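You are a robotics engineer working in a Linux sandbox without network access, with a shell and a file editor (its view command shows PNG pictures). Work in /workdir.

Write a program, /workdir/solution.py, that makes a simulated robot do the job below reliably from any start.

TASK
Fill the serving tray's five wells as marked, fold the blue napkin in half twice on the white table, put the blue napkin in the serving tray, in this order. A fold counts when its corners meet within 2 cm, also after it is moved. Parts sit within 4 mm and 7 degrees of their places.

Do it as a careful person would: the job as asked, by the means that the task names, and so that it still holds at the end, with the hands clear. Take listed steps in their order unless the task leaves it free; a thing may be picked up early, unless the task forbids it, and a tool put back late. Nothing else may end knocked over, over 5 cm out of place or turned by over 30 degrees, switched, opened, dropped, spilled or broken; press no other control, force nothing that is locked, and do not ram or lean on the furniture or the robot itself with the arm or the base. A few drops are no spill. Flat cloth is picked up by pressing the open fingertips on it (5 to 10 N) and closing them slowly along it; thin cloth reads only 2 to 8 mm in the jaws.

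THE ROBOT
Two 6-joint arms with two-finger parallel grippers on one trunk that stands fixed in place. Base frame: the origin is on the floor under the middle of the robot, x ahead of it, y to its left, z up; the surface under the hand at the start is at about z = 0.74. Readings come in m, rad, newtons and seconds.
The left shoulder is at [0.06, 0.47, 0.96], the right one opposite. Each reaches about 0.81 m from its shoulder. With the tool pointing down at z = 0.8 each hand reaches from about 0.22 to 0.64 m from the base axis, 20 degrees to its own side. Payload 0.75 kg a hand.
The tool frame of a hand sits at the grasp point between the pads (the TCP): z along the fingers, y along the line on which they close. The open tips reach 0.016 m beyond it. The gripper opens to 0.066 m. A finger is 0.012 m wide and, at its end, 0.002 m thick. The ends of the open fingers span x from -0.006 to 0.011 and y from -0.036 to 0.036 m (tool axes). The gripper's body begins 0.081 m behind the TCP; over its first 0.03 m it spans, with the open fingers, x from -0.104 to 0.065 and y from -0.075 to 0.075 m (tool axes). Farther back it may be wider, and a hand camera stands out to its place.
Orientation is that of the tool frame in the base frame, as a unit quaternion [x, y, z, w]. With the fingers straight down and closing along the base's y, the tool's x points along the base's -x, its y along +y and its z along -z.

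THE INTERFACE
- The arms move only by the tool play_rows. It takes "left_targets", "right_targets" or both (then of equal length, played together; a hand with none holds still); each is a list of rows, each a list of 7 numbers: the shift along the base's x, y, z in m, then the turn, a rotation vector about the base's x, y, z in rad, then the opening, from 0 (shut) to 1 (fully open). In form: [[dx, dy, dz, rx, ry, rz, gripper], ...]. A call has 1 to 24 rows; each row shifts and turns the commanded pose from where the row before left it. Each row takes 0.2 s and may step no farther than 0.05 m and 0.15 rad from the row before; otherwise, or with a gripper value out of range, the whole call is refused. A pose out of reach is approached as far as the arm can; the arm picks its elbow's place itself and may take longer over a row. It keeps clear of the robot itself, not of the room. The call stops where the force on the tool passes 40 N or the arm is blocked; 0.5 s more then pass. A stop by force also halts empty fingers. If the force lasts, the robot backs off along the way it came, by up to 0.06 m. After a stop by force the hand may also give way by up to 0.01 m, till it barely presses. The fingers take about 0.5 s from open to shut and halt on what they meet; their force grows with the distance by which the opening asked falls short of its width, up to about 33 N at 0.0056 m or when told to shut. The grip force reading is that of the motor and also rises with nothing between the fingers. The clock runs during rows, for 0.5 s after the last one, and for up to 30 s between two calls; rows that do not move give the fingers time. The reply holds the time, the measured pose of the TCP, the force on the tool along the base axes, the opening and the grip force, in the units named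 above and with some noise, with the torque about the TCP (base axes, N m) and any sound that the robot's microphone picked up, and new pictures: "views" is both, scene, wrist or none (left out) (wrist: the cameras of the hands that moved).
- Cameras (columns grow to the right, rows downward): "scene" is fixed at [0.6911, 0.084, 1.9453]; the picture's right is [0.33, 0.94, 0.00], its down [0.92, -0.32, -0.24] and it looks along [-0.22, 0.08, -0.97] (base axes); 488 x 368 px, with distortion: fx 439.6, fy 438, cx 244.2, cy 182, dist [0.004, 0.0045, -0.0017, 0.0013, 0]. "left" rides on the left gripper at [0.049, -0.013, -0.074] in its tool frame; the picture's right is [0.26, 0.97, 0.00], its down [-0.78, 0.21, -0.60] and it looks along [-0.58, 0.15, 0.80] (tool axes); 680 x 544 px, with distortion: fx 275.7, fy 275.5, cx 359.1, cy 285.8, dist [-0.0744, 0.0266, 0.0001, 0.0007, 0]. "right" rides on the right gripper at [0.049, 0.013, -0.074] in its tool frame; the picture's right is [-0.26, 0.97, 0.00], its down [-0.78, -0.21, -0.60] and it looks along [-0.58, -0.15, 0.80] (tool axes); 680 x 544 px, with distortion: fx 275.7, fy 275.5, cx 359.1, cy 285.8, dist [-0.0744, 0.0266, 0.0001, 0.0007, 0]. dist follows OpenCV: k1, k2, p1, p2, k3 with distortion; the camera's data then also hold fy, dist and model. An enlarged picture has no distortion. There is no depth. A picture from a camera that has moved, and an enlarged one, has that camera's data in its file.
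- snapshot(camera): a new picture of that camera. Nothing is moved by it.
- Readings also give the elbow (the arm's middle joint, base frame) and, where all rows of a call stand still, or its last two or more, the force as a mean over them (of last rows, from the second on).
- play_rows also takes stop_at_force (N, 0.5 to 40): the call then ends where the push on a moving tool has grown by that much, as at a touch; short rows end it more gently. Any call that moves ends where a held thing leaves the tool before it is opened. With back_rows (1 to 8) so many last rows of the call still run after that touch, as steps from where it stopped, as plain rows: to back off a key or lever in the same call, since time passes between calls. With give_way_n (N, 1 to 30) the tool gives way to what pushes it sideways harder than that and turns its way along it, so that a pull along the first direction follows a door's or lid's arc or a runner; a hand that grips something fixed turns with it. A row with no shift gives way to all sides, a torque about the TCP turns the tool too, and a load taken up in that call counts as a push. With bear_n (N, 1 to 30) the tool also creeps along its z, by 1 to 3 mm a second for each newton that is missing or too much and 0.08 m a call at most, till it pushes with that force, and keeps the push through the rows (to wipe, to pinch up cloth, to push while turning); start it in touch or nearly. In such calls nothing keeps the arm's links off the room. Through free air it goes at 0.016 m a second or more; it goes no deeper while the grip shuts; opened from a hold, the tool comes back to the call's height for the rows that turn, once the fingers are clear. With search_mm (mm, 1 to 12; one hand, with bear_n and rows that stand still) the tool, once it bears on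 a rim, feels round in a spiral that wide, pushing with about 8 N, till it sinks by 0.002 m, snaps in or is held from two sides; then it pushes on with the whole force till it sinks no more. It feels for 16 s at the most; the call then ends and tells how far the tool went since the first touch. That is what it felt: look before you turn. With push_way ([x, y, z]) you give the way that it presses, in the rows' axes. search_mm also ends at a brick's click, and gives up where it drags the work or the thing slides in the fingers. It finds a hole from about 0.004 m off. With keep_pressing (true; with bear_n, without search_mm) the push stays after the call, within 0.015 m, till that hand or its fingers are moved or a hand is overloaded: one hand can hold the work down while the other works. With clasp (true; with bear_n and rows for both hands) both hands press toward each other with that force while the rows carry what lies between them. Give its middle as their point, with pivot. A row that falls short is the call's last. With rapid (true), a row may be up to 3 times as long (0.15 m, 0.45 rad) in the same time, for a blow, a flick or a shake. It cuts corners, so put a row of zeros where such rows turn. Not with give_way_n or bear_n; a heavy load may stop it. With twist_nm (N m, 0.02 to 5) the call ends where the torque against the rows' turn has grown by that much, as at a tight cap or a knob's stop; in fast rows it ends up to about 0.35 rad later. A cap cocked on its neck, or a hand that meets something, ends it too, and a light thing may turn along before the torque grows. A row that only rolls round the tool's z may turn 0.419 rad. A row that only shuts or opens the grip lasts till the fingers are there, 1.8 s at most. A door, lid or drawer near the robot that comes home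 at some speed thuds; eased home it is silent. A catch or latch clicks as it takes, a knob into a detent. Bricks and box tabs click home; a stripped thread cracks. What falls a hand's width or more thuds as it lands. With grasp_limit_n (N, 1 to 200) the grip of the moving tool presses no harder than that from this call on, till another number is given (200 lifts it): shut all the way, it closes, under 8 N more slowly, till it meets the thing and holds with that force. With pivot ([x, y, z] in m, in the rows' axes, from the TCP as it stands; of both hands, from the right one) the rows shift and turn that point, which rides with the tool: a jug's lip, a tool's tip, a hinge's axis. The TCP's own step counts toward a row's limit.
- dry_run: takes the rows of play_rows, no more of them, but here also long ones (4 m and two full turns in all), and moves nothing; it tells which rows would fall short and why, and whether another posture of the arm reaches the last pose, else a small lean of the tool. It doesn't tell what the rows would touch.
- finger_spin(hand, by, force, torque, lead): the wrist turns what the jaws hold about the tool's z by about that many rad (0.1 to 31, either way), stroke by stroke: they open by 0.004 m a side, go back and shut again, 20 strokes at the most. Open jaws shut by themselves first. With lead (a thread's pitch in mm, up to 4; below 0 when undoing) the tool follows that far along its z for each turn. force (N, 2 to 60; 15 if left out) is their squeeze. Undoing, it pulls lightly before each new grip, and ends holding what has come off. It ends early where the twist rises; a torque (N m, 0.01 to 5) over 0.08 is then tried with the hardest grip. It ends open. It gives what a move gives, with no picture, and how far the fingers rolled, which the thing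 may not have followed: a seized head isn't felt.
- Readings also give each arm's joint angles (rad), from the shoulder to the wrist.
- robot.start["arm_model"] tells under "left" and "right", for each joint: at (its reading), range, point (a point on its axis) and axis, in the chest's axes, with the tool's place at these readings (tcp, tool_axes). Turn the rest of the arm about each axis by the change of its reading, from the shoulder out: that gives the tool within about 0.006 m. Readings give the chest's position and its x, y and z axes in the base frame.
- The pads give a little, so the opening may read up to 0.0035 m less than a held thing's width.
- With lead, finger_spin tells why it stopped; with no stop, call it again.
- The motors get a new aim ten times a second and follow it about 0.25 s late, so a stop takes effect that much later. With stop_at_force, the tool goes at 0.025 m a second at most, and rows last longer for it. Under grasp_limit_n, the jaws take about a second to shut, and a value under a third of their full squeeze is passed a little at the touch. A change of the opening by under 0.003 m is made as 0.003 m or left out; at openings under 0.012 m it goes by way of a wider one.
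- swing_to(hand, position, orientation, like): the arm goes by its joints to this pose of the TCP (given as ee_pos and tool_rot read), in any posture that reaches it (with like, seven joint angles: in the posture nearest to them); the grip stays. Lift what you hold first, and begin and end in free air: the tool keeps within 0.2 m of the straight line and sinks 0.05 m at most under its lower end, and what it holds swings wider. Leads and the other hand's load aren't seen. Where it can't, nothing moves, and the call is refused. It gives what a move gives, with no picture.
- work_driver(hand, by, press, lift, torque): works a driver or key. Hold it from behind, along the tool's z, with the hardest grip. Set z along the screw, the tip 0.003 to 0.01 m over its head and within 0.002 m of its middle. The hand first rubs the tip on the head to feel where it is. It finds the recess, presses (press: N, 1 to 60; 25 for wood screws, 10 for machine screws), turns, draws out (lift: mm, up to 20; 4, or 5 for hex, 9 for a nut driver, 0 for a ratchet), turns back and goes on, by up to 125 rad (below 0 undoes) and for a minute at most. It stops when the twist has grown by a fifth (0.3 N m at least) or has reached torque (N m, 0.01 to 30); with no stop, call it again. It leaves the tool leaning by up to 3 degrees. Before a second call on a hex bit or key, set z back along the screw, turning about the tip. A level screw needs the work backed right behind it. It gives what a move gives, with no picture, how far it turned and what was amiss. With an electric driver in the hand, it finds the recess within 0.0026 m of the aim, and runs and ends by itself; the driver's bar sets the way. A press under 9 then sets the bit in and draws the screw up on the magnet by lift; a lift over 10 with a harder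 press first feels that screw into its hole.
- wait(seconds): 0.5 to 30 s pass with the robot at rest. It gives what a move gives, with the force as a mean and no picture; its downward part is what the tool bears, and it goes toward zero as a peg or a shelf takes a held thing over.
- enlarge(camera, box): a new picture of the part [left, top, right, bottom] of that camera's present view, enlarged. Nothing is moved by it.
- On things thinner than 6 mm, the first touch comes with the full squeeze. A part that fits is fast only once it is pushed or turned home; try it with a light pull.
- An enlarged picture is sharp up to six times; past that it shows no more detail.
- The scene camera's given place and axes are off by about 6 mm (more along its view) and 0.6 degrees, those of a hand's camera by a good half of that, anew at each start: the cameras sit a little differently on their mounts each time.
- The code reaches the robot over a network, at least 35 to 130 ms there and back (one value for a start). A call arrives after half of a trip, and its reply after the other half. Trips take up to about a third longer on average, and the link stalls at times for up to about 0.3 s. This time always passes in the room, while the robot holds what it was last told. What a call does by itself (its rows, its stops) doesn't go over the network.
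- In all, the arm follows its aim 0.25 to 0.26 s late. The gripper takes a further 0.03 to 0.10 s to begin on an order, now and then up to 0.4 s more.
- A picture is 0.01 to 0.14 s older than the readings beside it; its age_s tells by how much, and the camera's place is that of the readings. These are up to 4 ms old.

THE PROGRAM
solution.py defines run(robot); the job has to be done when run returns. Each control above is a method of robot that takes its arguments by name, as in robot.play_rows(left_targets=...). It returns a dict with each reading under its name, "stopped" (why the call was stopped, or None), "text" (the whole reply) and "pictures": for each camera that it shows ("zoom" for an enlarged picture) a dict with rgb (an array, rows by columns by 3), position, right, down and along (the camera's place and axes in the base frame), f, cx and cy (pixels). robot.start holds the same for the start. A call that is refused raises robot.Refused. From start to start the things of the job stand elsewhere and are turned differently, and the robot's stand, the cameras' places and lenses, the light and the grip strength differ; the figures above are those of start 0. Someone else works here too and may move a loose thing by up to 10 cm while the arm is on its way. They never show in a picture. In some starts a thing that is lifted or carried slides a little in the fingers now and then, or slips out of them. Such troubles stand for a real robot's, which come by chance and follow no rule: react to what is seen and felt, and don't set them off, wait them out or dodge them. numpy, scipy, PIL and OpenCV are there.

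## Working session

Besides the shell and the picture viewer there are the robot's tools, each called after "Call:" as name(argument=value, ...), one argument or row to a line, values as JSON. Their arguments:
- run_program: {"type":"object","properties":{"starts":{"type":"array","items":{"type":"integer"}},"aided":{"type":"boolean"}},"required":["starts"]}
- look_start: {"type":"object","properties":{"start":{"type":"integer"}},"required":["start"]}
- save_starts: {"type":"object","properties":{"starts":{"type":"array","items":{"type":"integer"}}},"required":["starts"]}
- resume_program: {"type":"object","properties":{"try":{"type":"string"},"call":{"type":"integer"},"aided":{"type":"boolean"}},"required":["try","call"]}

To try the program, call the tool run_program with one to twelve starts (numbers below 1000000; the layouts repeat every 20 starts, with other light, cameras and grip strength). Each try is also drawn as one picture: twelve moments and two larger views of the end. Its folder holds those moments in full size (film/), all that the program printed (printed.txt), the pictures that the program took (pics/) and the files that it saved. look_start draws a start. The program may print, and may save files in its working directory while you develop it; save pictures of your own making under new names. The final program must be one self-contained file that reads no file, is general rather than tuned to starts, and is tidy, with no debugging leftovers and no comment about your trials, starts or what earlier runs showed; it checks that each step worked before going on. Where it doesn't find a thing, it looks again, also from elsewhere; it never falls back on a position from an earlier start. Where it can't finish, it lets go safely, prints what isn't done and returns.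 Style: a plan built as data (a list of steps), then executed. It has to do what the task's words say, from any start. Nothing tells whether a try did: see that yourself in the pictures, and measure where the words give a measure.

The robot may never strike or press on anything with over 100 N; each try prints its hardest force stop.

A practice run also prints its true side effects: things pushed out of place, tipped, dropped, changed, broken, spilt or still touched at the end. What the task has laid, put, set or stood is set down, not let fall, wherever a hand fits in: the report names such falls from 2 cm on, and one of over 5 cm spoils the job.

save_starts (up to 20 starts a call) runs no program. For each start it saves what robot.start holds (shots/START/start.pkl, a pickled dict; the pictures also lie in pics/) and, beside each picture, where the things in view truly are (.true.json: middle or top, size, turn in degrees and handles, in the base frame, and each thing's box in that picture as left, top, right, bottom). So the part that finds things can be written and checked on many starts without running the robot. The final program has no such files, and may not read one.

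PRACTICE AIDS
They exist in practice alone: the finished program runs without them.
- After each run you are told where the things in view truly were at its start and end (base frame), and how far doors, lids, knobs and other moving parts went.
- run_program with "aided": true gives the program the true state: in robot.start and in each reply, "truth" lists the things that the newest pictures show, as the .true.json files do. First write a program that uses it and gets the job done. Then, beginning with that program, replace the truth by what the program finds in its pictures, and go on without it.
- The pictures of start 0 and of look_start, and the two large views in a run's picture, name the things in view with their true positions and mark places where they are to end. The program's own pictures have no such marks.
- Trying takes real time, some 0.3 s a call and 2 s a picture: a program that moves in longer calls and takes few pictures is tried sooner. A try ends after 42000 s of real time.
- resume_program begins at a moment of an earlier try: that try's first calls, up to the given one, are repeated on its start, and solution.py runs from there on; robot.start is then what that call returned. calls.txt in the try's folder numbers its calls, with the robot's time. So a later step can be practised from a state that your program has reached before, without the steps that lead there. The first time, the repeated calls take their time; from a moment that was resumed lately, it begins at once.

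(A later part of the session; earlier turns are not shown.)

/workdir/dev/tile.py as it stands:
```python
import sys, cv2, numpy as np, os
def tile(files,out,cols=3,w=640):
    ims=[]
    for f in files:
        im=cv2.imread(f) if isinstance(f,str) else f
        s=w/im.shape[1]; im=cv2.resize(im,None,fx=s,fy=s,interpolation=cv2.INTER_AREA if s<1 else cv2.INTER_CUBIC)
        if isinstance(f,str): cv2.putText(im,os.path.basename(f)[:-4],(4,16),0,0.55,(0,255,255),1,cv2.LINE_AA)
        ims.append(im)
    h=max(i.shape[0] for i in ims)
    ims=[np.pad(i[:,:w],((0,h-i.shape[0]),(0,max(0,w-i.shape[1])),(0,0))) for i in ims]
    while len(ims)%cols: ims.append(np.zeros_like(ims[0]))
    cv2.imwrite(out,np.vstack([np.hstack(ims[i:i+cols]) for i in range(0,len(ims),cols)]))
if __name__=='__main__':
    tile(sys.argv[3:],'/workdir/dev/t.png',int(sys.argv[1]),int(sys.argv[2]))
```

```bash
cd /workdir && for s in 1 2 3 5 7 8 9 10 11 12 15 19; do echo "== $s"; grep -E 'VARIANT|SPREAD fold1|noses|AT (open|slid|round)|NAPKIN laid' runs/032_start$s/log.txt | cut -c1-200; done
```

```text
== 1
VARIANT {'shift': 0.0, 'opening1': 0.047, 'low': 0.007, 'from': 0.042, 'depth': 0.023, 'yaw': 31, 'nip': (0.016, 0.024, 0.045), 'slack': 0.002, 'top_y': 0.14, 'top_h': 0.19, 'mid_h': 0.12, 'aside': 0.
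    NAPKIN laid [[525, 87, 741], [534, -275, 741], [536, -281, 742], [517, 82, 742]] 0.763 0.52 d03 d12 d01 d23 d02 d13 9 6 362 363 368 357
SPREAD fold1 372 [[2, 369, 1], [-1, 3, 1], [1, -3, 2], [-7, 365, 2]] at [527, -291] top 0.763 0.53
    noses [2, 4, 5, 5, 0]
AT open tip off [-1, 1, -2] corners from goal [[157, 42, 1], [152, -324, 1], [154, -330, 2], [148, 38, 2]] top 0.761 w 55.2
AT slid tip off [-1, -1, 0] corners from goal [[45, 30, 5], [41, -334, 1], [43, -341, 2], [38, 25, 6]] top 0.765 w 55.2
AT round tip off [1, 1, 0] corners from goal [[47, 29, 8], [41, -334, 1], [43, -341, 2], [39, 24, 9]] top 0.759 w 55.2
== 2
VARIANT {'shift': -0.0075, 'opening1': 0.062, 'low': 0.007, 'from': 0.042, 'depth': 0.023, 'yaw': 31, 'nip': (0.012, 0.018, 0.04), 'slack': 0.002, 'top_y': 0.14, 'top_h': 0.19, 'mid_h': 0.12, 'aside':
    NAPKIN laid [[516, 93, 741], [532, -268, 741], [533, -279, 741], [508, 83, 742]] 0.765 0.51 d03 d12 d01 d23 d02 d13 13 11 361 363 372 352
SPREAD fold1 377 [[-4, 371, 1], [0, 6, 1], [0, -6, 1], [-14, 361, 2]] at [534, -286] top 0.765 0.51
    noses [2, 2, 2, 3, -1]
AT open tip off [2, 2, 0] corners from goal [[143, 45, 1], [145, -321, 1], [146, -331, 1], [138, 36, 2]] top 0.771 w 54.6
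AT slid tip off [-1, 0, 0] corners from goal [[135, -7, 1], [19, -354, 1], [17, -364, 1], [127, -14, 2]] top 0.771 w 54.6
AT round tip off [-1, -1, -1] corners from goal [[135, -7, 1], [19, -354, 1], [17, -364, 1], [127, -14, 2]] top 0.767 w 54.6
== 3
VARIANT {'shift': 0.0, 'opening1': 0.047, 'low': 0.009, 'from': 0.042, 'depth': 0.023, 'yaw': 36, 'nip': (0.018, 0.016, 0.036), 'slack': 0.002, 'top_y': 0.14, 'top_h': 0.19, 'mid_h': 0.12, 'aside': 0.
    NAPKIN laid [[527, 85, 741], [531, -278, 741], [531, -281, 742], [513, 81, 742]] 0.763 0.51 d03 d12 d01 d23 d02 d13 15 3 363 362 366 359
SPREAD fold1 367 [[3, 365, 1], [0, 2, 1], [0, -2, 2], [-11, 362, 2]] at [524, -289] top 0.757 0.51
    noses [0, 2, 3, 3, -1]
AT open tip off [1, 2, -1] corners from goal [[153, 38, 1], [149, -326, 1], [149, -329, 2], [140, 35, 2]] top 0.769 w 55.2
AT slid tip off [1, 0, 0] corners from goal [[105, 1, 1], [29, -351, 1], [29, -354, 2], [91, 1, 2]] top 0.778 w 55.2
AT round tip off [0, 1, 1] corners from goal [[106, 0, 1], [29, -351, 1], [29, -354, 2], [92, 0, 2]] top 0.767 w 55.2
== 5
VARIANT {'shift': -0.0075, 'opening1': 0.062, 'low': 0.009, 'from': 0.042, 'depth': 0.023, 'yaw': 31, 'nip': (0.016, 0.024, 0.045), 'slack': 0.002, 'top_y': 0.14, 'top_h': 0.19, 'mid_h': 0.12, 'aside'
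    NAPKIN laid [[508, 95, 741], [530, -265, 741], [532, -282, 741], [515, 81, 741]] 0.765 0.53 d03 d12 d01 d23 d02 d13 16 17 361 363 378 346
SPREAD fold1 380 [[-19, 371, 1], [-1, 8, 1], [1, -8, 1], [-13, 357, 2]] at [524, -254] top 0.765 0.52
    noses [-7, -6, -5, -1, -2]
AT open tip off [0, 0, -1] corners from goal [[139, 59, 1], [156, -304, 1], [157, -320, 1], [145, 46, 2]] top 0.769 w 55.1
AT slid tip off [0, 1, 0] corners from goal [[107, 11, 1], [23, -342, 1], [19, -358, 1], [109, -4, 2]] top 0.782 w 55.1
AT round tip off [-1, -1, 1] corners from goal [[107, 11, 1], [23, -342, 1], [19, -358, 1], [109, -4, 2]] top 0.765 w 55.1
== 7
VARIANT {'shift': 0.0, 'opening1': 0.047, 'low': 0.007, 'from': 0.042, 'depth': 0.023, 'yaw': 31, 'nip': (0.012, 0.018, 0.04), 'slack': 0.002, 'top_y': 0.14, 'top_h': 0.19, 'mid_h': 0.12, 'aside': 0.0
    NAPKIN laid [[527, 90, 741], [531, -273, 741], [531, -278, 741], [515, 84, 742]] 0.763 0.51 d03 d12 d01 d23 d02 d13 13 5 363 362 368 357
SPREAD fold1 371 [[6, 368, 1], [0, 3, 1], [0, -3, 2], [-6, 363, 2]] at [523, -276] top 0.76 0.51
    noses [0, 2, 3, 2, -3]
AT open tip off [1, 0, 0] corners from goal [[157, 43, 1], [149, -324, 1], [150, -328, 2], [145, 37, 2]] top 0.771 w 54.8
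AT slid tip off [-1, -1, 0] corners from goal [[148, -16, 1], [14, -354, 1], [13, -358, 2], [135, -17, 2]] top 0.768 w 54.8
AT round tip off [0, 1, 0] corners from goal [[149, -16, 1], [14, -354, 1], [12, -359, 2], [136, -17, 2]] top 0.771 w 54.8
== 8
VARIANT {'shift': -0.0075, 'opening1': 0.062, 'low': 0.007, 'from': 0.042, 'depth': 0.023, 'yaw': 36, 'nip': (0.018, 0.016, 0.036), 'slack': 0.002, 'top_y': 0.14, 'top_h': 0.19, 'mid_h': 0.12, 'aside'
    NAPKIN laid [[511, 95, 741], [529, -268, 741], [528, -281, 741], [513, 81, 742]] 0.764 0.51 d03 d12 d01 d23 d02 d13 14 13 363 362 376 349
SPREAD fold1 376 [[-10, 370, 1], [1, 6, 1], [-1, -6, 1], [-12, 359, 2]] at [516, -264] top 0.764 0.51
    noses [2, 3, 2, 2, -1]
AT open tip off [-1, 1, 0] corners from goal [[144, 56, 1], [154, -309, 1], [152, -320, 1], [142, 45, 2]] top 0.771 w 55.4
AT slid tip off [0, 1, -1] corners from goal [[130, 1, 1], [20, -345, 1], [15, -355, 1], [125, -9, 2]] top 0.781 w 55.4
AT round tip off [-1, 0, -1] corners from goal [[130, 1, 1], [20, -345, 1], [15, -355, 1], [125, -9, 2]] top 0.774 w 55.4
== 9
VARIANT {'shift': 0.0, 'opening1': 0.047, 'low': 0.009, 'from': 0.042, 'depth': 0.023, 'yaw': 31, 'nip': (0.016, 0.024, 0.045), 'slack': 0.002, 'top_y': 0.14, 'top_h': 0.19, 'mid_h': 0.105, 'aside': 0
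    NAPKIN laid [[526, 86, 741], [519, -278, 741], [530, -279, 741], [509, 83, 742]] 0.762 0.51 d03 d12 d01 d23 d02 d13 17 11 364 363 365 361
SPREAD fold1 366 [[12, 366, 1], [-6, 1, 1], [6, -1, 1], [-6, 363, 2]] at [523, -279] top 0.762 0.51
    noses [3, 5, 4, 4, 2]
AT open tip off [0, 0, 0] corners from goal [[160, 39, 1], [141, -327, 1], [153, -328, 1], [144, 36, 2]] top 0.771 w 55.2
AT slid tip off [0, 0, 0] corners from goal [[148, -18, 1], [2, -352, 1], [13, -357, 1], [132, -15, 2]] top 0.77 w 55.2
AT round tip off [0, 1, 0] corners from goal [[148, -18, 1], [2, -352, 1], [13, -358, 1], [133, -15, 2]] top 0.77 w 55.2
== 10
VARIANT {'shift': -0.0075, 'opening1': 0.062, 'low': 0.009, 'from': 0.042, 'depth': 0.023, 'yaw': 31, 'nip': (0.012, 0.018, 0.04), 'slack': 0.002, 'top_y': 0.14, 'top_h': 0.19, 'mid_h': 0.105, 'aside'
    NAPKIN laid [[493, 88, 741], [517, -273, 741], [520, -291, 741], [514, 72, 741]] 0.763 0.53 d03 d12 d01 d23 d02 d13 26 18 362 363 380 345
SPREAD fold1 386 [[-30, 375, 1], [-2, 10, 1], [2, -10, 1], [-7, 359, 1]] at [503, -302] top 0.758 0.54
    noses [-13, -12, -9, -3, -1]
AT open tip off [1, 1, -1] corners from goal [[131, 58, 1], [158, -308, 1], [161, -326, 1], [154, 42, 1]] top 0.765 w 54.7
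AT slid tip off [-1, -2, 1] corners from goal [[128, -1, 1], [14, -347, 1], [10, -366, 1], [141, -24, 1]] top 0.771 w 54.7
AT round tip off [1, 0, -1] corners from goal [[128, -1, 1], [14, -347, 1], [10, -366, 1], [142, -24, 1]] top 0.768 w 54.7
== 11
VARIANT {'shift': 0.0, 'opening1': 0.047, 'low': 0.007, 'from': 0.042, 'depth': 0.023, 'yaw': 36, 'nip': (0.018, 0.016, 0.036), 'slack': 0.002, 'top_y': 0.14, 'top_h': 0.19, 'mid_h': 0.105, 'aside': 0
    NAPKIN laid [[518, 82, 741], [523, -281, 741], [523, -285, 741], [506, 77, 742]] 0.766 0.51 d03 d12 d01 d23 d02 d13 13 4 363 362 367 358
SPREAD fold1 366 [[4, 364, 1], [1, 2, 1], [-1, -2, 2], [-8, 359, 2]] at [525, -263] top 0.763 0.52
    noses [1, 3, 5, 5, 0]
AT open tip off [1, 1, 0] corners from goal [[156, 45, 1], [151, -317, 1], [150, -321, 2], [143, 41, 2]] top 0.763 w 54.8
AT slid tip off [-1, -1, 0] corners from goal [[57, 25, 3], [42, -333, 1], [42, -336, 2], [45, 22, 6]] top 0.761 w 54.8
AT round tip off [-1, 0, 0] corners from goal [[57, 25, 5], [42, -333, 1], [42, -336, 2], [45, 21, 10]] top 0.758 w 54.8
== 12
VARIANT {'shift': -0.0075, 'opening1': 0.062, 'low': 0.007, 'from': 0.042, 'depth': 0.023, 'yaw': 31, 'nip': (0.016, 0.024, 0.045), 'slack': 0.002, 'top_y': 0.14, 'top_h': 0.19, 'mid_h': 0.105, 'aside
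    NAPKIN laid [[496, 99, 741], [525, -263, 741], [526, -281, 741], [513, 82, 741]] 0.764 0.52 d03 d12 d01 d23 d02 d13 24 18 363 363 381 345
SPREAD fold1 382 [[-24, 373, 1], [0, 9, 1], [0, -9, 1], [-7, 357, 1]] at [519, -277] top 0.761 0.54
    noses [-3, -5, -4, 0, 1]
AT open tip off [0, 2, 0] corners from goal [[130, 55, 1], [153, -309, 1], [153, -327, 1], [148, 38, 1]] top 0.766 w 54.6
AT slid tip off [0, -1, 0] corners from goal [[120, 4, 1], [21, -344, 1], [15, -361, 1], [130, -17, 1]] top 0.773 w 54.6
AT round tip off [0, 1, 0] corners from goal [[120, 4, 1], [21, -344, 1], [15, -361, 1], [130, -17, 1]] top 0.772 w 54.6
== 15
VARIANT {'shift': 0.0, 'opening1': 0.047, 'low': 0.009, 'from': 0.042, 'depth': 0.023, 'yaw': 31, 'nip': (0.012, 0.018, 0.04), 'slack': 0.002, 'top_y': 0.14, 'top_h': 0.19, 'mid_h': 0.105, 'aside': 0.
    NAPKIN laid [[523, 81, 741], [532, -282, 741], [531, -288, 741], [512, 74, 742]] 0.761 0.51 d03 d12 d01 d23 d02 d13 13 6 363 362 369 357
SPREAD fold1 371 [[0, 369, 1], [0, 3, 1], [0, -3, 1], [-10, 362, 2]] at [543, -290] top 0.756 0.51
    noses [1, 3, 4, 3, -1]
AT open tip off [0, -1, -1] corners from goal [[154, 42, 1], [153, -325, 1], [153, -331, 1], [144, 36, 2]] top 0.763 w 55.4
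AT slid tip off [-3, -3, -1] corners from goal [[46, 29, 4], [42, -335, 1], [42, -341, 1], [36, 22, 5]] top 0.764 w 55.4
AT round tip off [-1, 2, 0] corners from goal [[47, 28, 8], [42, -335, 1], [42, -341, 1], [38, 22, 9]] top 0.758 w 55.4
== 19
VARIANT {'shift': -0.0075, 'opening1': 0.062, 'low': 0.009, 'from': 0.042, 'depth': 0.023, 'yaw': 36, 'nip': (0.018, 0.016, 0.036), 'slack': 0.002, 'top_y': 0.14, 'top_h': 0.19, 'mid_h': 0.105, 'aside
    NAPKIN laid [[524, 82, 741], [531, -280, 741], [530, -287, 741], [512, 76, 742]] 0.762 0.51 d03 d12 d01 d23 d02 d13 13 7 362 363 369 357
SPREAD fold1 371 [[2, 368, 1], [1, 3, 1], [-1, -3, 1], [-11, 361, 2]] at [521, -290] top 0.758 0.51
    noses [0, 2, 3, 3, 0]
AT open tip off [1, 0, 0] corners from goal [[156, 43, 1], [153, -321, 1], [152, -327, 1], [143, 37, 2]] top 0.763 w 54.6
AT slid tip off [0, 0, 0] corners from goal [[60, 24, 3], [42, -333, 1], [40, -340, 1], [47, 19, 4]] top 0.762 w 54.6
AT round tip off [-1, 0, -1] corners from goal [[59, 24, 2], [42, -333, 1], [40, -340, 1], [47, 19, 6]] top 0.757 w 54.6
```

```bash
cd /workdir && ls runs/032_start11/pics | grep png | tr '\n' ' '; echo; for s in 1 11 15 19; do echo "== $s"; grep -E 'hover right|pressed right|closed right|nose in' runs/032_start$s/log.txt | cut -c1-200; done; cat dev/pic2.py
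```

```text
000_left.png 000_right.png 000_scene.png 002_zoom.png 003_left.png 003_right.png 006_left.png 006_right.png 007_left.png 007_right.png 009_left.png 009_right.png 014_left.png 014_right.png 018_zoom.png 019_left.png 021_left.png 022_left.png 024_left.png 025_zoom.png 026_right.png 029_right.png 030_right.png 032_left.png 032_right.png 
== 1
    hover right [-0.3  0.4  2.5] [ 0.1  0.2 -0.5]
    pressed right [1.  0.5 1.1] [-0.3 -0.   0.4]
    closed right [2.1 2.4 1. ] WIDTH 2.2
    nose in frame [  1.5 133.8   0. ]
    hover right [5.6 1.7 1.2] [ 0.3  0.2 -0.3]
    pressed right [ 5.1 -1.1  4.4] [-0.4 -0.2  0. ]
    closed right [0.1 9.7 4.5] WIDTH 2.4
== 11
    hover right [-2.6 -0.1 -1.7] [-0.2  0.3  0.4]
    pressed right [-3.1 -0.8 -2. ] [-0.3  0.5  0.4]
    closed right [-2.4 -2.7 -2.2] WIDTH 2.0
    nose in frame [  1.9 131.2   0. ]
    hover right [-1.4 -0.   1.1] [-0.2  0.1  0.3]
    pressed right [0.  1.9 1.4] [-0.3  0.   0.7]
    closed right [-2.  12.2  1.4] WIDTH 0.0
== 15
    hover right [-1.  -0.8  1.2] [ 0.2 -0.1  0.1]
    pressed right [-3.2 -1.9  1.4] [-0.5  0.5  0.1]
    closed right [-2.2 -0.1  1.1] WIDTH 2.2
    nose in frame [  1.2 134.    0. ]
    hover right [ 1.6 -1.5  0.6] [-0.1 -0.2 -0.1]
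    pressed right [1.3 0.1 4. ] [-0.2  0.1 -0.1]
    closed right [-2.6 11.9  3.8] WIDTH 0.0
== 19
    hover right [-1.1  0.7 -0.8] [-0.1  0.3  0.3]
    pressed right [-0.5  1.3  1.1] [-0.1  0.1 -0.1]
    closed right [1.5 1.1 0.8] WIDTH 3.5
    nose in frame [  2.3 133.4   0. ]
    hover right [4.1 0.7 0.9] [ 0.3  0.1 -0.3]
    pressed right [ 4.7 -1.3  5.3] [-0.5 -0.1 -0.5]
    closed right [ 0.9 10.6  5.3] WIDTH 2.7
"""usage: pic2.py COLS WIDTH run:start:kind:call,call ... (pictures by call number, nearest at or after)"""
import sys, glob, os, cv2, numpy as np; sys.path.insert(0,'/workdir/dev')
from tile import tile
ims=[]
for a in sys.argv[3:]:
    run,starts,kind,idx=a.split(':')
    for s in starts.split(','):
        fs=sorted(glob.glob(f'/workdir/runs/{run}_start{s}/pics/*_{kind}.png'))
        for i in map(int,idx.split(',')):
            f=[x for x in fs if int(os.path.basename(x)[:3])>=i][0]
            im=cv2.LUT(cv2.imread(f),((np.arange(256)/255)**0.8*255).astype('uint8')); cv2.putText(im,f's{s} {os.path.basename(f)[:-4]}',(4,24),0,0.8*im.shape[1]/680,(0,255,255),2,cv2.LINE_AA); ims.append(im)
tile(ims,'/workdir/dev/t.png',int(sys.argv[1]),int(sys.argv[2]))
```

```bash
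cd /workdir && cat src/b_arm.py
```

```text
# ---------------------------------------------------------------- the arms

FULL_OPENING = 0.066
TIP = np.array([0.0035, 0.0, 0.016])
FINGER_OUTLINE = np.array([[0.01593, 0.01748, -0.02], [0.00856, 0.0005, 0.01757],
                           [-0.00134, 0.00007, 0.01647], [-0.02433, 0.00638, -0.048]])
FINGER_LOOK = (1.0, 0.9, 0.9, 0.0)
MOVING_JOINTS = [0, 1, 3, 4, 5, 6]
LONGEST_SPAN = 0.586


class Trouble(Exception):
    """A step did not work out."""


def finger_outlines(width):
    return [(FINGER_OUTLINE + [0, width / 2, 0]) * [1, side, 1] for side in (-1, 1)]


def finger_edges(width):
    edges = Edges()
    for outline in finger_outlines(width):
        for index, count in enumerate((14, 5, 20)):
            ends = outline[index:index + 2]
            edges += Edges.line(*(ends if outline[0, 1] > 0 else ends[::-1]), FINGER_LOOK, count)
    return edges


class Arm:
    """One arm: its kinematics, and what the pictures have shown of how its tool truly lies.

    The error of the readings is put down to offsets of the six joints, of the tool on the wrist, and of the whole arm
    in the scene camera's frame. Each fitted hand picture refines these offsets.
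    """

    SPREAD = np.r_[0.012, 0.012, 0.015, 0.03, 0.025, 0.04, [0.001] * 3, 0.004, 0.004, 0.01, 0.015, 0.015, 0.002, 0.012]
    UNEXPLAINED = np.r_[[0.001] * 3, [0.003] * 3]

    def __init__(self, name, start):
        self.name, self.hand = name, 1 if name == "right" else -1
        model = start["arm_model"][name]
        chest = pose(start["chest position"], np.array(start["chest axes"]).T)
        self.joint_points = apply(chest, np.array(model["point"])[MOVING_JOINTS])
        self.joint_axes = unit(np.array(model["axis"])[MOVING_JOINTS] @ chest[:3, :3].T)
        self.rest_angles = np.array(model["at"])[MOVING_JOINTS]
        self.limits = np.array(model["range"])[MOVING_JOINTS]
        self.rest_tool = chest @ pose(model["tcp"], Rotation.from_matrix(np.array(model["tool_axes"]).T).as_matrix())
        self.shoulder = self.joint_points[1]
        self.wrist = apply(inverse(self.rest_tool), self.joint_points[4])
        self.offsets = np.zeros(len(self.SPREAD))
        self.covariance = np.diag(self.SPREAD ** 2)
        self.extra = np.zeros(6)
        self.read(start)
        self.senses = np.zeros(6)
        self.restart(nudged(self.reading, 0.85 * self.lead(self.angles)))
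        self.opening = min(self.width, FULL_OPENING)
        self.mount = inverse(self.reading) @ View(start["pictures"][name]).camera
        self.mount_share = 0.5

    def read(self, reply):
        name = self.name
        self.reading = pose(reply[name + "_ee_pos"], Rotation.from_quat(reply[name + "_tool_rot"]).as_matrix())
        self.angles = np.array(reply[name + "_joint angles"])[MOVING_JOINTS]
        self.width = reply[name + "_width"]
        self.force = np.array(reply.get(name + "_mean force", reply[name + "_contact_force"]))
        self.torque = np.array(reply[name + "_wrist_torque"])

    def restart(self, command):
        """Takes note that the robot holds this command and has come to rest."""
        self.command, self.aim, self.trim = command, self.reading, np.zeros(6)

    def correct(self):
        """Takes what the arm has fallen short of its aim as something to make up for in the next short moves."""
        self.trim, self.aim = self.trim + gap(self.reading, self.aim), self.reading

    def lead(self, angles):
        """How far the command has to be ahead of the reading to make up for weight and for the joints' friction."""
        tool, slopes = self.kinematics(angles)
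        lever = -slopes[2] - np.cross(slopes[3:].T, tool[:3, :3] @ self.wrist)[:, 2]
        sag = [0, 3.02 * lever[1] - 0.23, 0.98 * lever[2] + 0.21, 0, 0.04 - 2.24 * slopes[2, 4], 0]
        slack = np.array([0.25, 0.03 + 1.46 * lever[1], 0.47, 0.12, 0.08, 0.32])
        return slopes @ np.radians(0.9 * slack * self.senses - sag)

    def rows(self, plan, plain):
        """The rows of play_rows for a list of readings with their openings, and the command after each of them.

        Plain rows keep the lead as it is. A row that moves the fingers gets a small shift, or it would wait for them.
        """
        rows, commands, aim, angles, opening = [], [self.command], self.aim, self.angles_for(self.aim), self.opening
        for reading, width in plan:
            if plain:
                command = nudged(reading, gap(self.aim, self.command))
            else:
                before, angles = angles, self.angles_for(reading)
                self.senses = np.clip(self.senses + wrap(angles - before) / 0.001, -1, 1)
                self.trim *= np.exp(-np.linalg.norm(gap(aim, reading)[:3]) / 0.1)
                command = nudged(reading, self.lead(angles) + self.trim)
            step = gap(commands[-1], command)
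            if len(plan) > 2 and width != opening and np.linalg.norm(step[:2]) < 0.00095:
                step[:2] += unit(reading[:2, 0]) * np.copysign(0.001, step[:2] @ reading[:2, 0])
            step /= max(1.0, np.linalg.norm(step[:3]) / 0.0495, np.linalg.norm(step[3:]) / 0.148)
            rows.append([*step.tolist(), float(np.clip(width / FULL_OPENING, 0, 1))])
            commands.append(nudged(commands[-1], step))
            aim, opening = reading, width
        return rows, commands[1:]

    def kinematics(self, angles):
        """The tool's pose at these joint angles, and how it moves with each of them."""
        frame, axes, points = np.eye(4), [], []
        for axis, point, change in zip(self.joint_axes, self.joint_points, angles - self.rest_angles):
            axes.append(frame[:3, :3] @ axis)
            points.append(apply(frame, point))
            rotation = cv2.Rodrigues(axis * change)[0]
            frame = frame @ pose(point - rotation @ point, rotation)
        tool = frame @ self.rest_tool
        return tool, np.r_[np.cross(axes, tool[:3, 3] - points).T, np.transpose(axes)]

    def angles_for(self, tool, wrist=None):
        """The joint angles that give this pose, with the elbow up and the wrist bent down (1), up (-1) or as it is."""
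        reach = apply(tool, self.wrist) - self.shoulder
        rest_reach = self.joint_points[4] - self.shoulder
        swing = wrap(heading(reach) - heading(rest_reach)) * self.joint_axes[0, 2]
        angles = np.r_[self.rest_angles[0] + swing, 0.3, 1.6, 0.0, 1.2, 0.0]
        angles[5] = turn_vector(tool[:3, :3] @ self.kinematics(angles)[0][:3, :3].T) @ self.kinematics(angles)[1][3:, 5]
        for _ in range(14):
            reached, slopes = self.kinematics(angles)
            step = np.linalg.solve(slopes.T @ slopes + 1e-5 * np.eye(6), slopes.T @ gap(reached, tool))
            angles = angles + step / max(1.0, 2.5 * abs(step).max())
            if abs(step).max() < 2e-4:
                break
        if angles[4] * (wrist or self.angles[4]) < 0:
            angles[3:] = angles[3:] * [1, -1, 1] + [np.pi, 0, np.pi]
        return np.r_[angles[:3], wrap(angles[3:])]

    def bring(self, angles, joints, point, target):
        """Changes these three of the angles till the point, given in the tool's frame, is at the target."""
        for _ in range(5):
            tool, slopes = self.kinematics(angles)
            moves = slopes[:3, joints] + np.cross(slopes[3:, joints].T, tool[:3, :3] @ point).T
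            angles[joints] += np.linalg.solve(moves.T @ moves + 1e-5 * np.eye(3), moves.T @ (target - apply(tool, point)))
        return self.kinematics(angles)[0]

    def wrist_way(self, angles, wrist_angles, tips):
        """Readings that take the fingertips through these points while the wrist's joints turn evenly to these angles."""
        angles, way = angles.copy(), []
        for tip, wrist in zip(tips, np.linspace(angles[3:], wrist_angles, len(tips) + 1)[1:]):
            angles[3:] = wrist
            way.append(self.bring(angles, [0, 1, 2], TIP, tip))
        return way

    def span(self, tool):
        """How far the arm is stretched; a wrist below the shoulder counts for more, as the shoulder nears its stop."""
        reach = apply(tool, self.wrist) - self.shoulder - self.shift
        return np.linalg.norm(reach) + 0.28 * max(0.0, -reach[2])

    @property
    def shift(self):
        """Where the base's origin lies by the scene camera's reckoning."""
        return self.offsets[12:15]

    def bearing(self, point):
        return heading(point - self.shoulder)

    def reaches(self, tool, spare=0.0):
        if self.span(tool) > LONGEST_SPAN - spare:
            return False
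        angles = self.angles_for(tool)
        return bool((angles > self.limits[:, 0] + 0.12).all() and (angles < self.limits[:, 1] - 0.12).all())

    def leaning(self, tool, axis=None, spare=0.0):
        """This pose, leant about the fingertips (and about the axis, if given) just enough to be in reach."""
        tip = apply(tool, TIP)
        axis = np.cross(UP, level(self.bearing(tip))) if axis is None else axis
        options = [nudged(tool, np.r_[0, 0, 0, axis * angle * way], tip)
                   for angle in np.arange(0, 1.0, 0.01) for way in (1, -1)]
        fitting = [option for option in options if self.span(option) <= LONGEST_SPAN - spare]
        return fitting[0] if fitting else min(options, key=self.span)

    def effects(self, reading, angles):
        """How each of the offsets shifts and turns the tool."""
        axes = np.kron(np.eye(2), reading[:3, :3])
        about_up = np.r_[np.cross(UP, reading[:3, 3] - [0.5, 0.1, 0]), UP]
        return np.c_[self.kinematics(angles)[1], axes, np.eye(6)[:, :3], about_up]

    @property
    def tool(self):
        """Where the tool truly is."""
        return nudged(self.reading, self.effects(self.reading, self.angles) @ self.offsets + self.extra)

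    @property
    def aim_tool(self):
        """Where the tool would truly be, had it reached its aim."""
        return nudged(self.tool, gap(self.reading, self.aim))

    def reading_for(self, tool, wrist=None):
        """The reading at which the tool truly has this pose."""
        error = self.effects(tool, self.angles_for(tool, wrist)) @ self.offsets + self.extra
        return nudged(tool, -error)

    def find_mount(self, view):
        """Finds where the hand camera sits on the tool from the outline of the fingers."""
        edges = finger_edges(self.width)
        across, along = np.arange(-0.010, 0.0101, 0.0014), np.arange(-0.018, 0.0181, 0.003)
        shifts = grid(across, across, along) @ self.mount[:3, :3].T
        rough = best_camera(view, edges, self.mount, np.zeros(3), np.c_[shifts, 0 * shifts], 4)
        spread = np.r_[[0.006] * 3, [0.005] * 3]
        fit = Fit(view, lambda x: edges, lambda x: nudged(self.mount, x * spread), gap(self.mount, rough) / spread)
        if fit.share > self.mount_share and fit.count > 40:
            self.mount, self.mount_share = nudged(self.mount, fit.x * spread), fit.share

    def view(self, picture):
        """A hand picture with the camera's true pose as far as known, and the fingers marked as hiding the rest."""
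        view = View(picture)
        if self.mount_share < 0.75 and self.width > 0.06:
            self.find_mount(view)
        view.camera = self.tool @ self.mount
        for back, tip, far_tip, root in finger_outlines(self.width):
            outline = np.r_[np.linspace(tip + 1.8 * (back - tip), tip, 8),
                            np.linspace(far_tip, far_tip + 1.3 * (root - far_tip), 8)]
            pixels = view.project(outline, self.mount)
            border = view.size[0] * (tip[1] > 0)
            rest = [[pixels[-1, 0], 2 * view.size[1]], [border, 2 * view.size[1]], [border, pixels[0, 1]]]
            cv2.fillPoly(view.hidden, [np.r_[pixels, rest].astype(np.int32)], 1)
        view.hidden = cv2.dilate(view.hidden, np.ones((5, 5)))
        return view

    def take_bearings(self, view, edges_from, loose=0.0, least=50):
        """Refines the offsets from known edges in a hand picture; edges_from(eye) gives those seen from there.

        The thing with these edges may have slid by about the distance loose. Returns how it has moved, or None if
        the edges are not found.
        """
        effects = self.effects(self.reading, self.angles)
        root = np.linalg.cholesky(self.covariance)
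        expected = effects @ self.offsets
        tool = nudged(self.reading, expected)
        slides = loose * np.eye(6)[:, [0, 1, 5]] * [1, 1, 3]
        steps = np.c_[effects @ root, np.diag(self.UNEXPLAINED), slides]
        camera, guess = tool @ self.mount, np.zeros(steps.shape[1])
        edges = edges_from(camera[:3, 3])
        doubt = np.linalg.norm(steps, axis=1)
        rough = camera
        if doubt[3:].max() > 0.02 or doubt[:3].max() > 0.006:
            shifts, turns = np.arange(-0.036, 0.0361, 0.006), np.arange(-0.12, 0.121, 0.03)
            rough = best_camera(view, edges, camera, tool[:3, 3], grid(shifts, shifts, [0], [0], [0], turns), 5)
        if doubt[3:].max() > 0.012 or doubt[:3].max() > 0.003:
            shifts, turns = np.array([-0.005, 0, 0.005]), np.arange(-0.03, 0.031, 0.015)
            rough = best_camera(view, edges, rough, tool[:3, 3], grid(shifts, shifts, shifts, turns, turns, turns), 3)
            guess = np.linalg.pinv(steps) @ gap(tool, rough @ inverse(self.mount))
        fit = Fit(view, lambda x: edges, lambda x: nudged(self.reading, expected + steps @ x) @ self.mount, guess)
        note("bearings", self.name, fit.count, round(fit.share, 2), round(np.linalg.norm(fit.x), 1), 1e3 * (steps @ fit.x), 1e3 * fit.x[-3:] * loose)
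        if fit.count < least or fit.share < (0.4 if np.linalg.norm(fit.x) < 1.5 else 0.55) or np.linalg.norm(fit.x) > 6:
            return None
        size = len(self.offsets)
        self.offsets = self.offsets + root @ fit.x[:size]
        self.covariance = root @ fit.covariance[:size, :size] @ root.T + np.diag((0.01 * self.SPREAD) ** 2)
        self.extra = self.UNEXPLAINED * fit.x[size:size + 6]
        view.camera = self.tool @ self.mount
        return nudged(np.eye(4), -slides @ fit.x[-3:], self.tool[:3, 3])


def between(start, end, share):
    return nudged(start, share * gap(start, end))


def straight(start, end, step):
    """Poses from after start up to end, no farther apart than step."""
    way = gap(start, end)
    count = int(max(1, np.ceil(np.linalg.norm(way[:3]) / step), np.ceil(np.linalg.norm(way[3:]) / 0.14)))
    return [nudged(start, way * (index + 1) / count) for index in range(count)]


def raised(tool, height):
    return pose(tool[:3, 3] + UP * height, tool)


def tip_at(point, axes):
    """The tool pose that puts the middle between the fingertips at this point."""
    return pose(point - axes[:3, :3] @ TIP, axes)


class Body:
    """The robot: moves its arms to true poses and takes its pictures."""

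    def __init__(self, robot):
        self.robot = robot
        self.arms = {name: Arm(name, robot.start) for name in HANDS}
        self.left, self.right = self.arms["left"], self.arms["right"]
        self.overview = View(robot.start["pictures"]["scene"])
        self.scene_shift = np.zeros(3)
        self.pictures = {}
        for arm in self.arms.values():
            arm.view(robot.start["pictures"][arm.name])

    def play(self, ways, openings=None, **options):
        """Plays a list of readings for each arm, a row each; returns why the arms stopped early, if they did.

        An arm's opening is one number, reached gradually, or a list with one for each row. Where an arm falls a
        little short of a row, the remaining rows are played all the same.
        """
        count = max(len(way) for way in ways.values())
        plans = {}
        for arm, way in ways.items():
            opening = (openings or {}).get(arm, arm.opening)
            widths = opening if np.ndim(opening) else np.linspace(arm.opening, opening, count + 1)[1:]
            plans[arm] = list(zip(way + way[-1:] * (count - len(way)), widths))
        done = 0
        while done < count:
            last = min(done + 24, count)
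            parts = {arm: arm.rows(plan[done:last], "bear_n" in options) for arm, plan in plans.items()}
            reply = self.robot.play_rows(**{arm.name + "_targets": rows for arm, (rows, _) in parts.items()},
                                         **{key: options[key] for key in options if last == count or key != "views"})
            short = re.search(r"out of reach.*?row (\d+)", reply["text"])
            played = int(short.group(1)) if short else last - done
            done += played
            self.pictures = reply["pictures"]
            for arm in self.arms.values():
                arm.read(reply)
            for arm, plan in plans.items():
                (arm.aim, arm.opening), arm.command = plan[done - 1], parts[arm][1][played - 1]
            trace(self, reply, plans)
            astray = max(np.linalg.norm(gap(arm.reading, arm.aim)[:3]) for arm in plans)
            for arm in plans:
                if reply["stopped"] or "bear_n" in options or f"{arm.name} hand out of" in reply["text"]:
                    arm.restart(arm.reading)
            if reply["stopped"]:
                return reply["stopped"]
            if short and astray > 0.04:
                raise Trouble("a pose is out of the arm's reach")
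        return None

    def route(self, arm, tools, step):
        """Readings that lead through these true poses; a wide turn goes the way round that the wrist allows."""
        way = [arm.aim]
        for tool in tools:
            ends = way[-1], arm.reading_for(tool)
            angles = [arm.angles_for(end) for end in ends]
            stages = int(abs(angles[1][5] - angles[0][5]) // 1.8) * 2
            for share in np.arange(1, stages) / max(stages, 1):
                turned = arm.kinematics(angles[0] + share * (angles[1] - angles[0]))[0]
                way += straight(way[-1], pose(between(*ends, share)[:3, 3], turned), step)
            way += straight(way[-1], ends[1], step)
        return way[1:]

    def move(self, goals, openings=None, step=0.04, rest=0, **options):
        """Moves each arm through its true pose or list of them; the arms start together."""
        ways = {arm: self.route(arm, goal if isinstance(goal, list) else [goal], step) for arm, goal in goals.items()}
        return self.play({arm: way + way[-1:] * rest for arm, way in ways.items()}, openings, **options)

    def glide(self, arm, tools, step, **options):
        """Moves through true poses near the straight wrist, in more rows where the joints have to turn fast."""
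        coarse = [arm.aim] + self.route(arm, tools, step)
        changes = abs(np.diff([arm.angles_for(tool) for tool in coarse], axis=0)).max(1)
        way = [between(start, end, share) for start, end, change in zip(coarse, coarse[1:], changes)
               for share in np.linspace(0, 1, int(min(5, change // 0.22 + 1)) + 1)[1:]]
        stopped = self.play({arm: way + way[-1:]}, **options)
        arm.correct()
        return stopped

    def swing(self, arm, reading, wrist):
        """Goes by the joints to a reading, with the wrist bent down (1) or up (-1)."""
        angles = arm.angles_for(reading, wrist)
        arm.senses = np.clip(arm.senses + (angles - arm.angles) / 0.001, -1, 1)
        command = nudged(reading, arm.lead(angles))
        reply = self.robot.swing_to(hand=arm.name, position=command[:3, 3].tolist(),
                                    orientation=Rotation.from_matrix(command[:3, :3]).as_quat().tolist(),
                                    like=np.insert(angles, 2, 0.0).tolist())
        self.pictures = {}
        arm.read(reply)
        arm.aim = reading
        trace(self, reply, [arm])
        arm.restart(arm.reading if reply["stopped"] else command)
        if reply["stopped"] or arm.angles[4] * wrist < 0:
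            raise Trouble("the wrist did not turn over")

    def grip(self, openings, rows=1, **options):
        return self.play({arm: [arm.aim] * rows for arm in openings}, openings, **options)

    def travel(self, goals, openings=None, **options):
        """Moves through free air and notes how far each arm fell short."""
        stopped = self.move(goals, openings, rest=1, **options)
        if stopped:
            raise Trouble(f"an arm was stopped on its way ({stopped})")
        for arm in goals:
            arm.correct()

    def ease(self, arm, point, target, step=0.006, **options):
        """Brings a point of the tool's frame to a target near by, with the shoulder's lift and the wrist alone.

        The tool tilts a little, but no stiff joint has to turn back against its friction.
        """
        angles, start, shift = arm.angles_for(arm.aim), apply(arm.aim, point), target - apply(arm.aim_tool, point)
        shares = np.linspace(0, 1, int(np.linalg.norm(shift) / step) + 2)[1:]
        way = [arm.bring(angles, [1, 3, 4], point, start + share * shift) for share in shares]
        stopped = self.play({arm: way + way[-1:]}, **options)
        arm.correct()
        return stopped

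    def settle(self, goals, within=0.0015, tries=3):
        """Brings the arms to their true poses despite the joints' friction."""
        for _ in range(tries):
            self.travel(goals)
            goals = {arm: goal for arm, goal in goals.items() if np.linalg.norm(gap(arm.tool, goal)[:3]) > within}
            if not goals:
                break

    def hand_view(self, arm):
        """What the hand camera shows now."""
        if arm.name not in self.pictures:
            self.pictures.update(self.robot.snapshot(camera=arm.name)["pictures"])
        return arm.view(self.pictures[arm.name])

    def scene_view(self, points=None):
        """A new picture from the scene camera, enlarged round the points if there are any."""
        if points is None:
            view = View(self.robot.snapshot(camera="scene")["pictures"]["scene"])
        else:
            pixels = self.overview.project(points)
            low = np.clip(pixels.min(0), 0, self.overview.size - 20)
            high = np.clip(pixels.max(0), low + 20, self.overview.size)
            view = View(self.robot.enlarge(camera="scene", box=[int(v) for v in (*low, *high)])["pictures"]["zoom"])
        view.camera[:3, 3] += self.scene_shift
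        return view
```

```bash
cd /workdir && python3 dev/pic2.py 4 500 032:1,19,11,15:right:29,30,32 032:1,19,11,15:zoom:25
```

```text
(no output)
```

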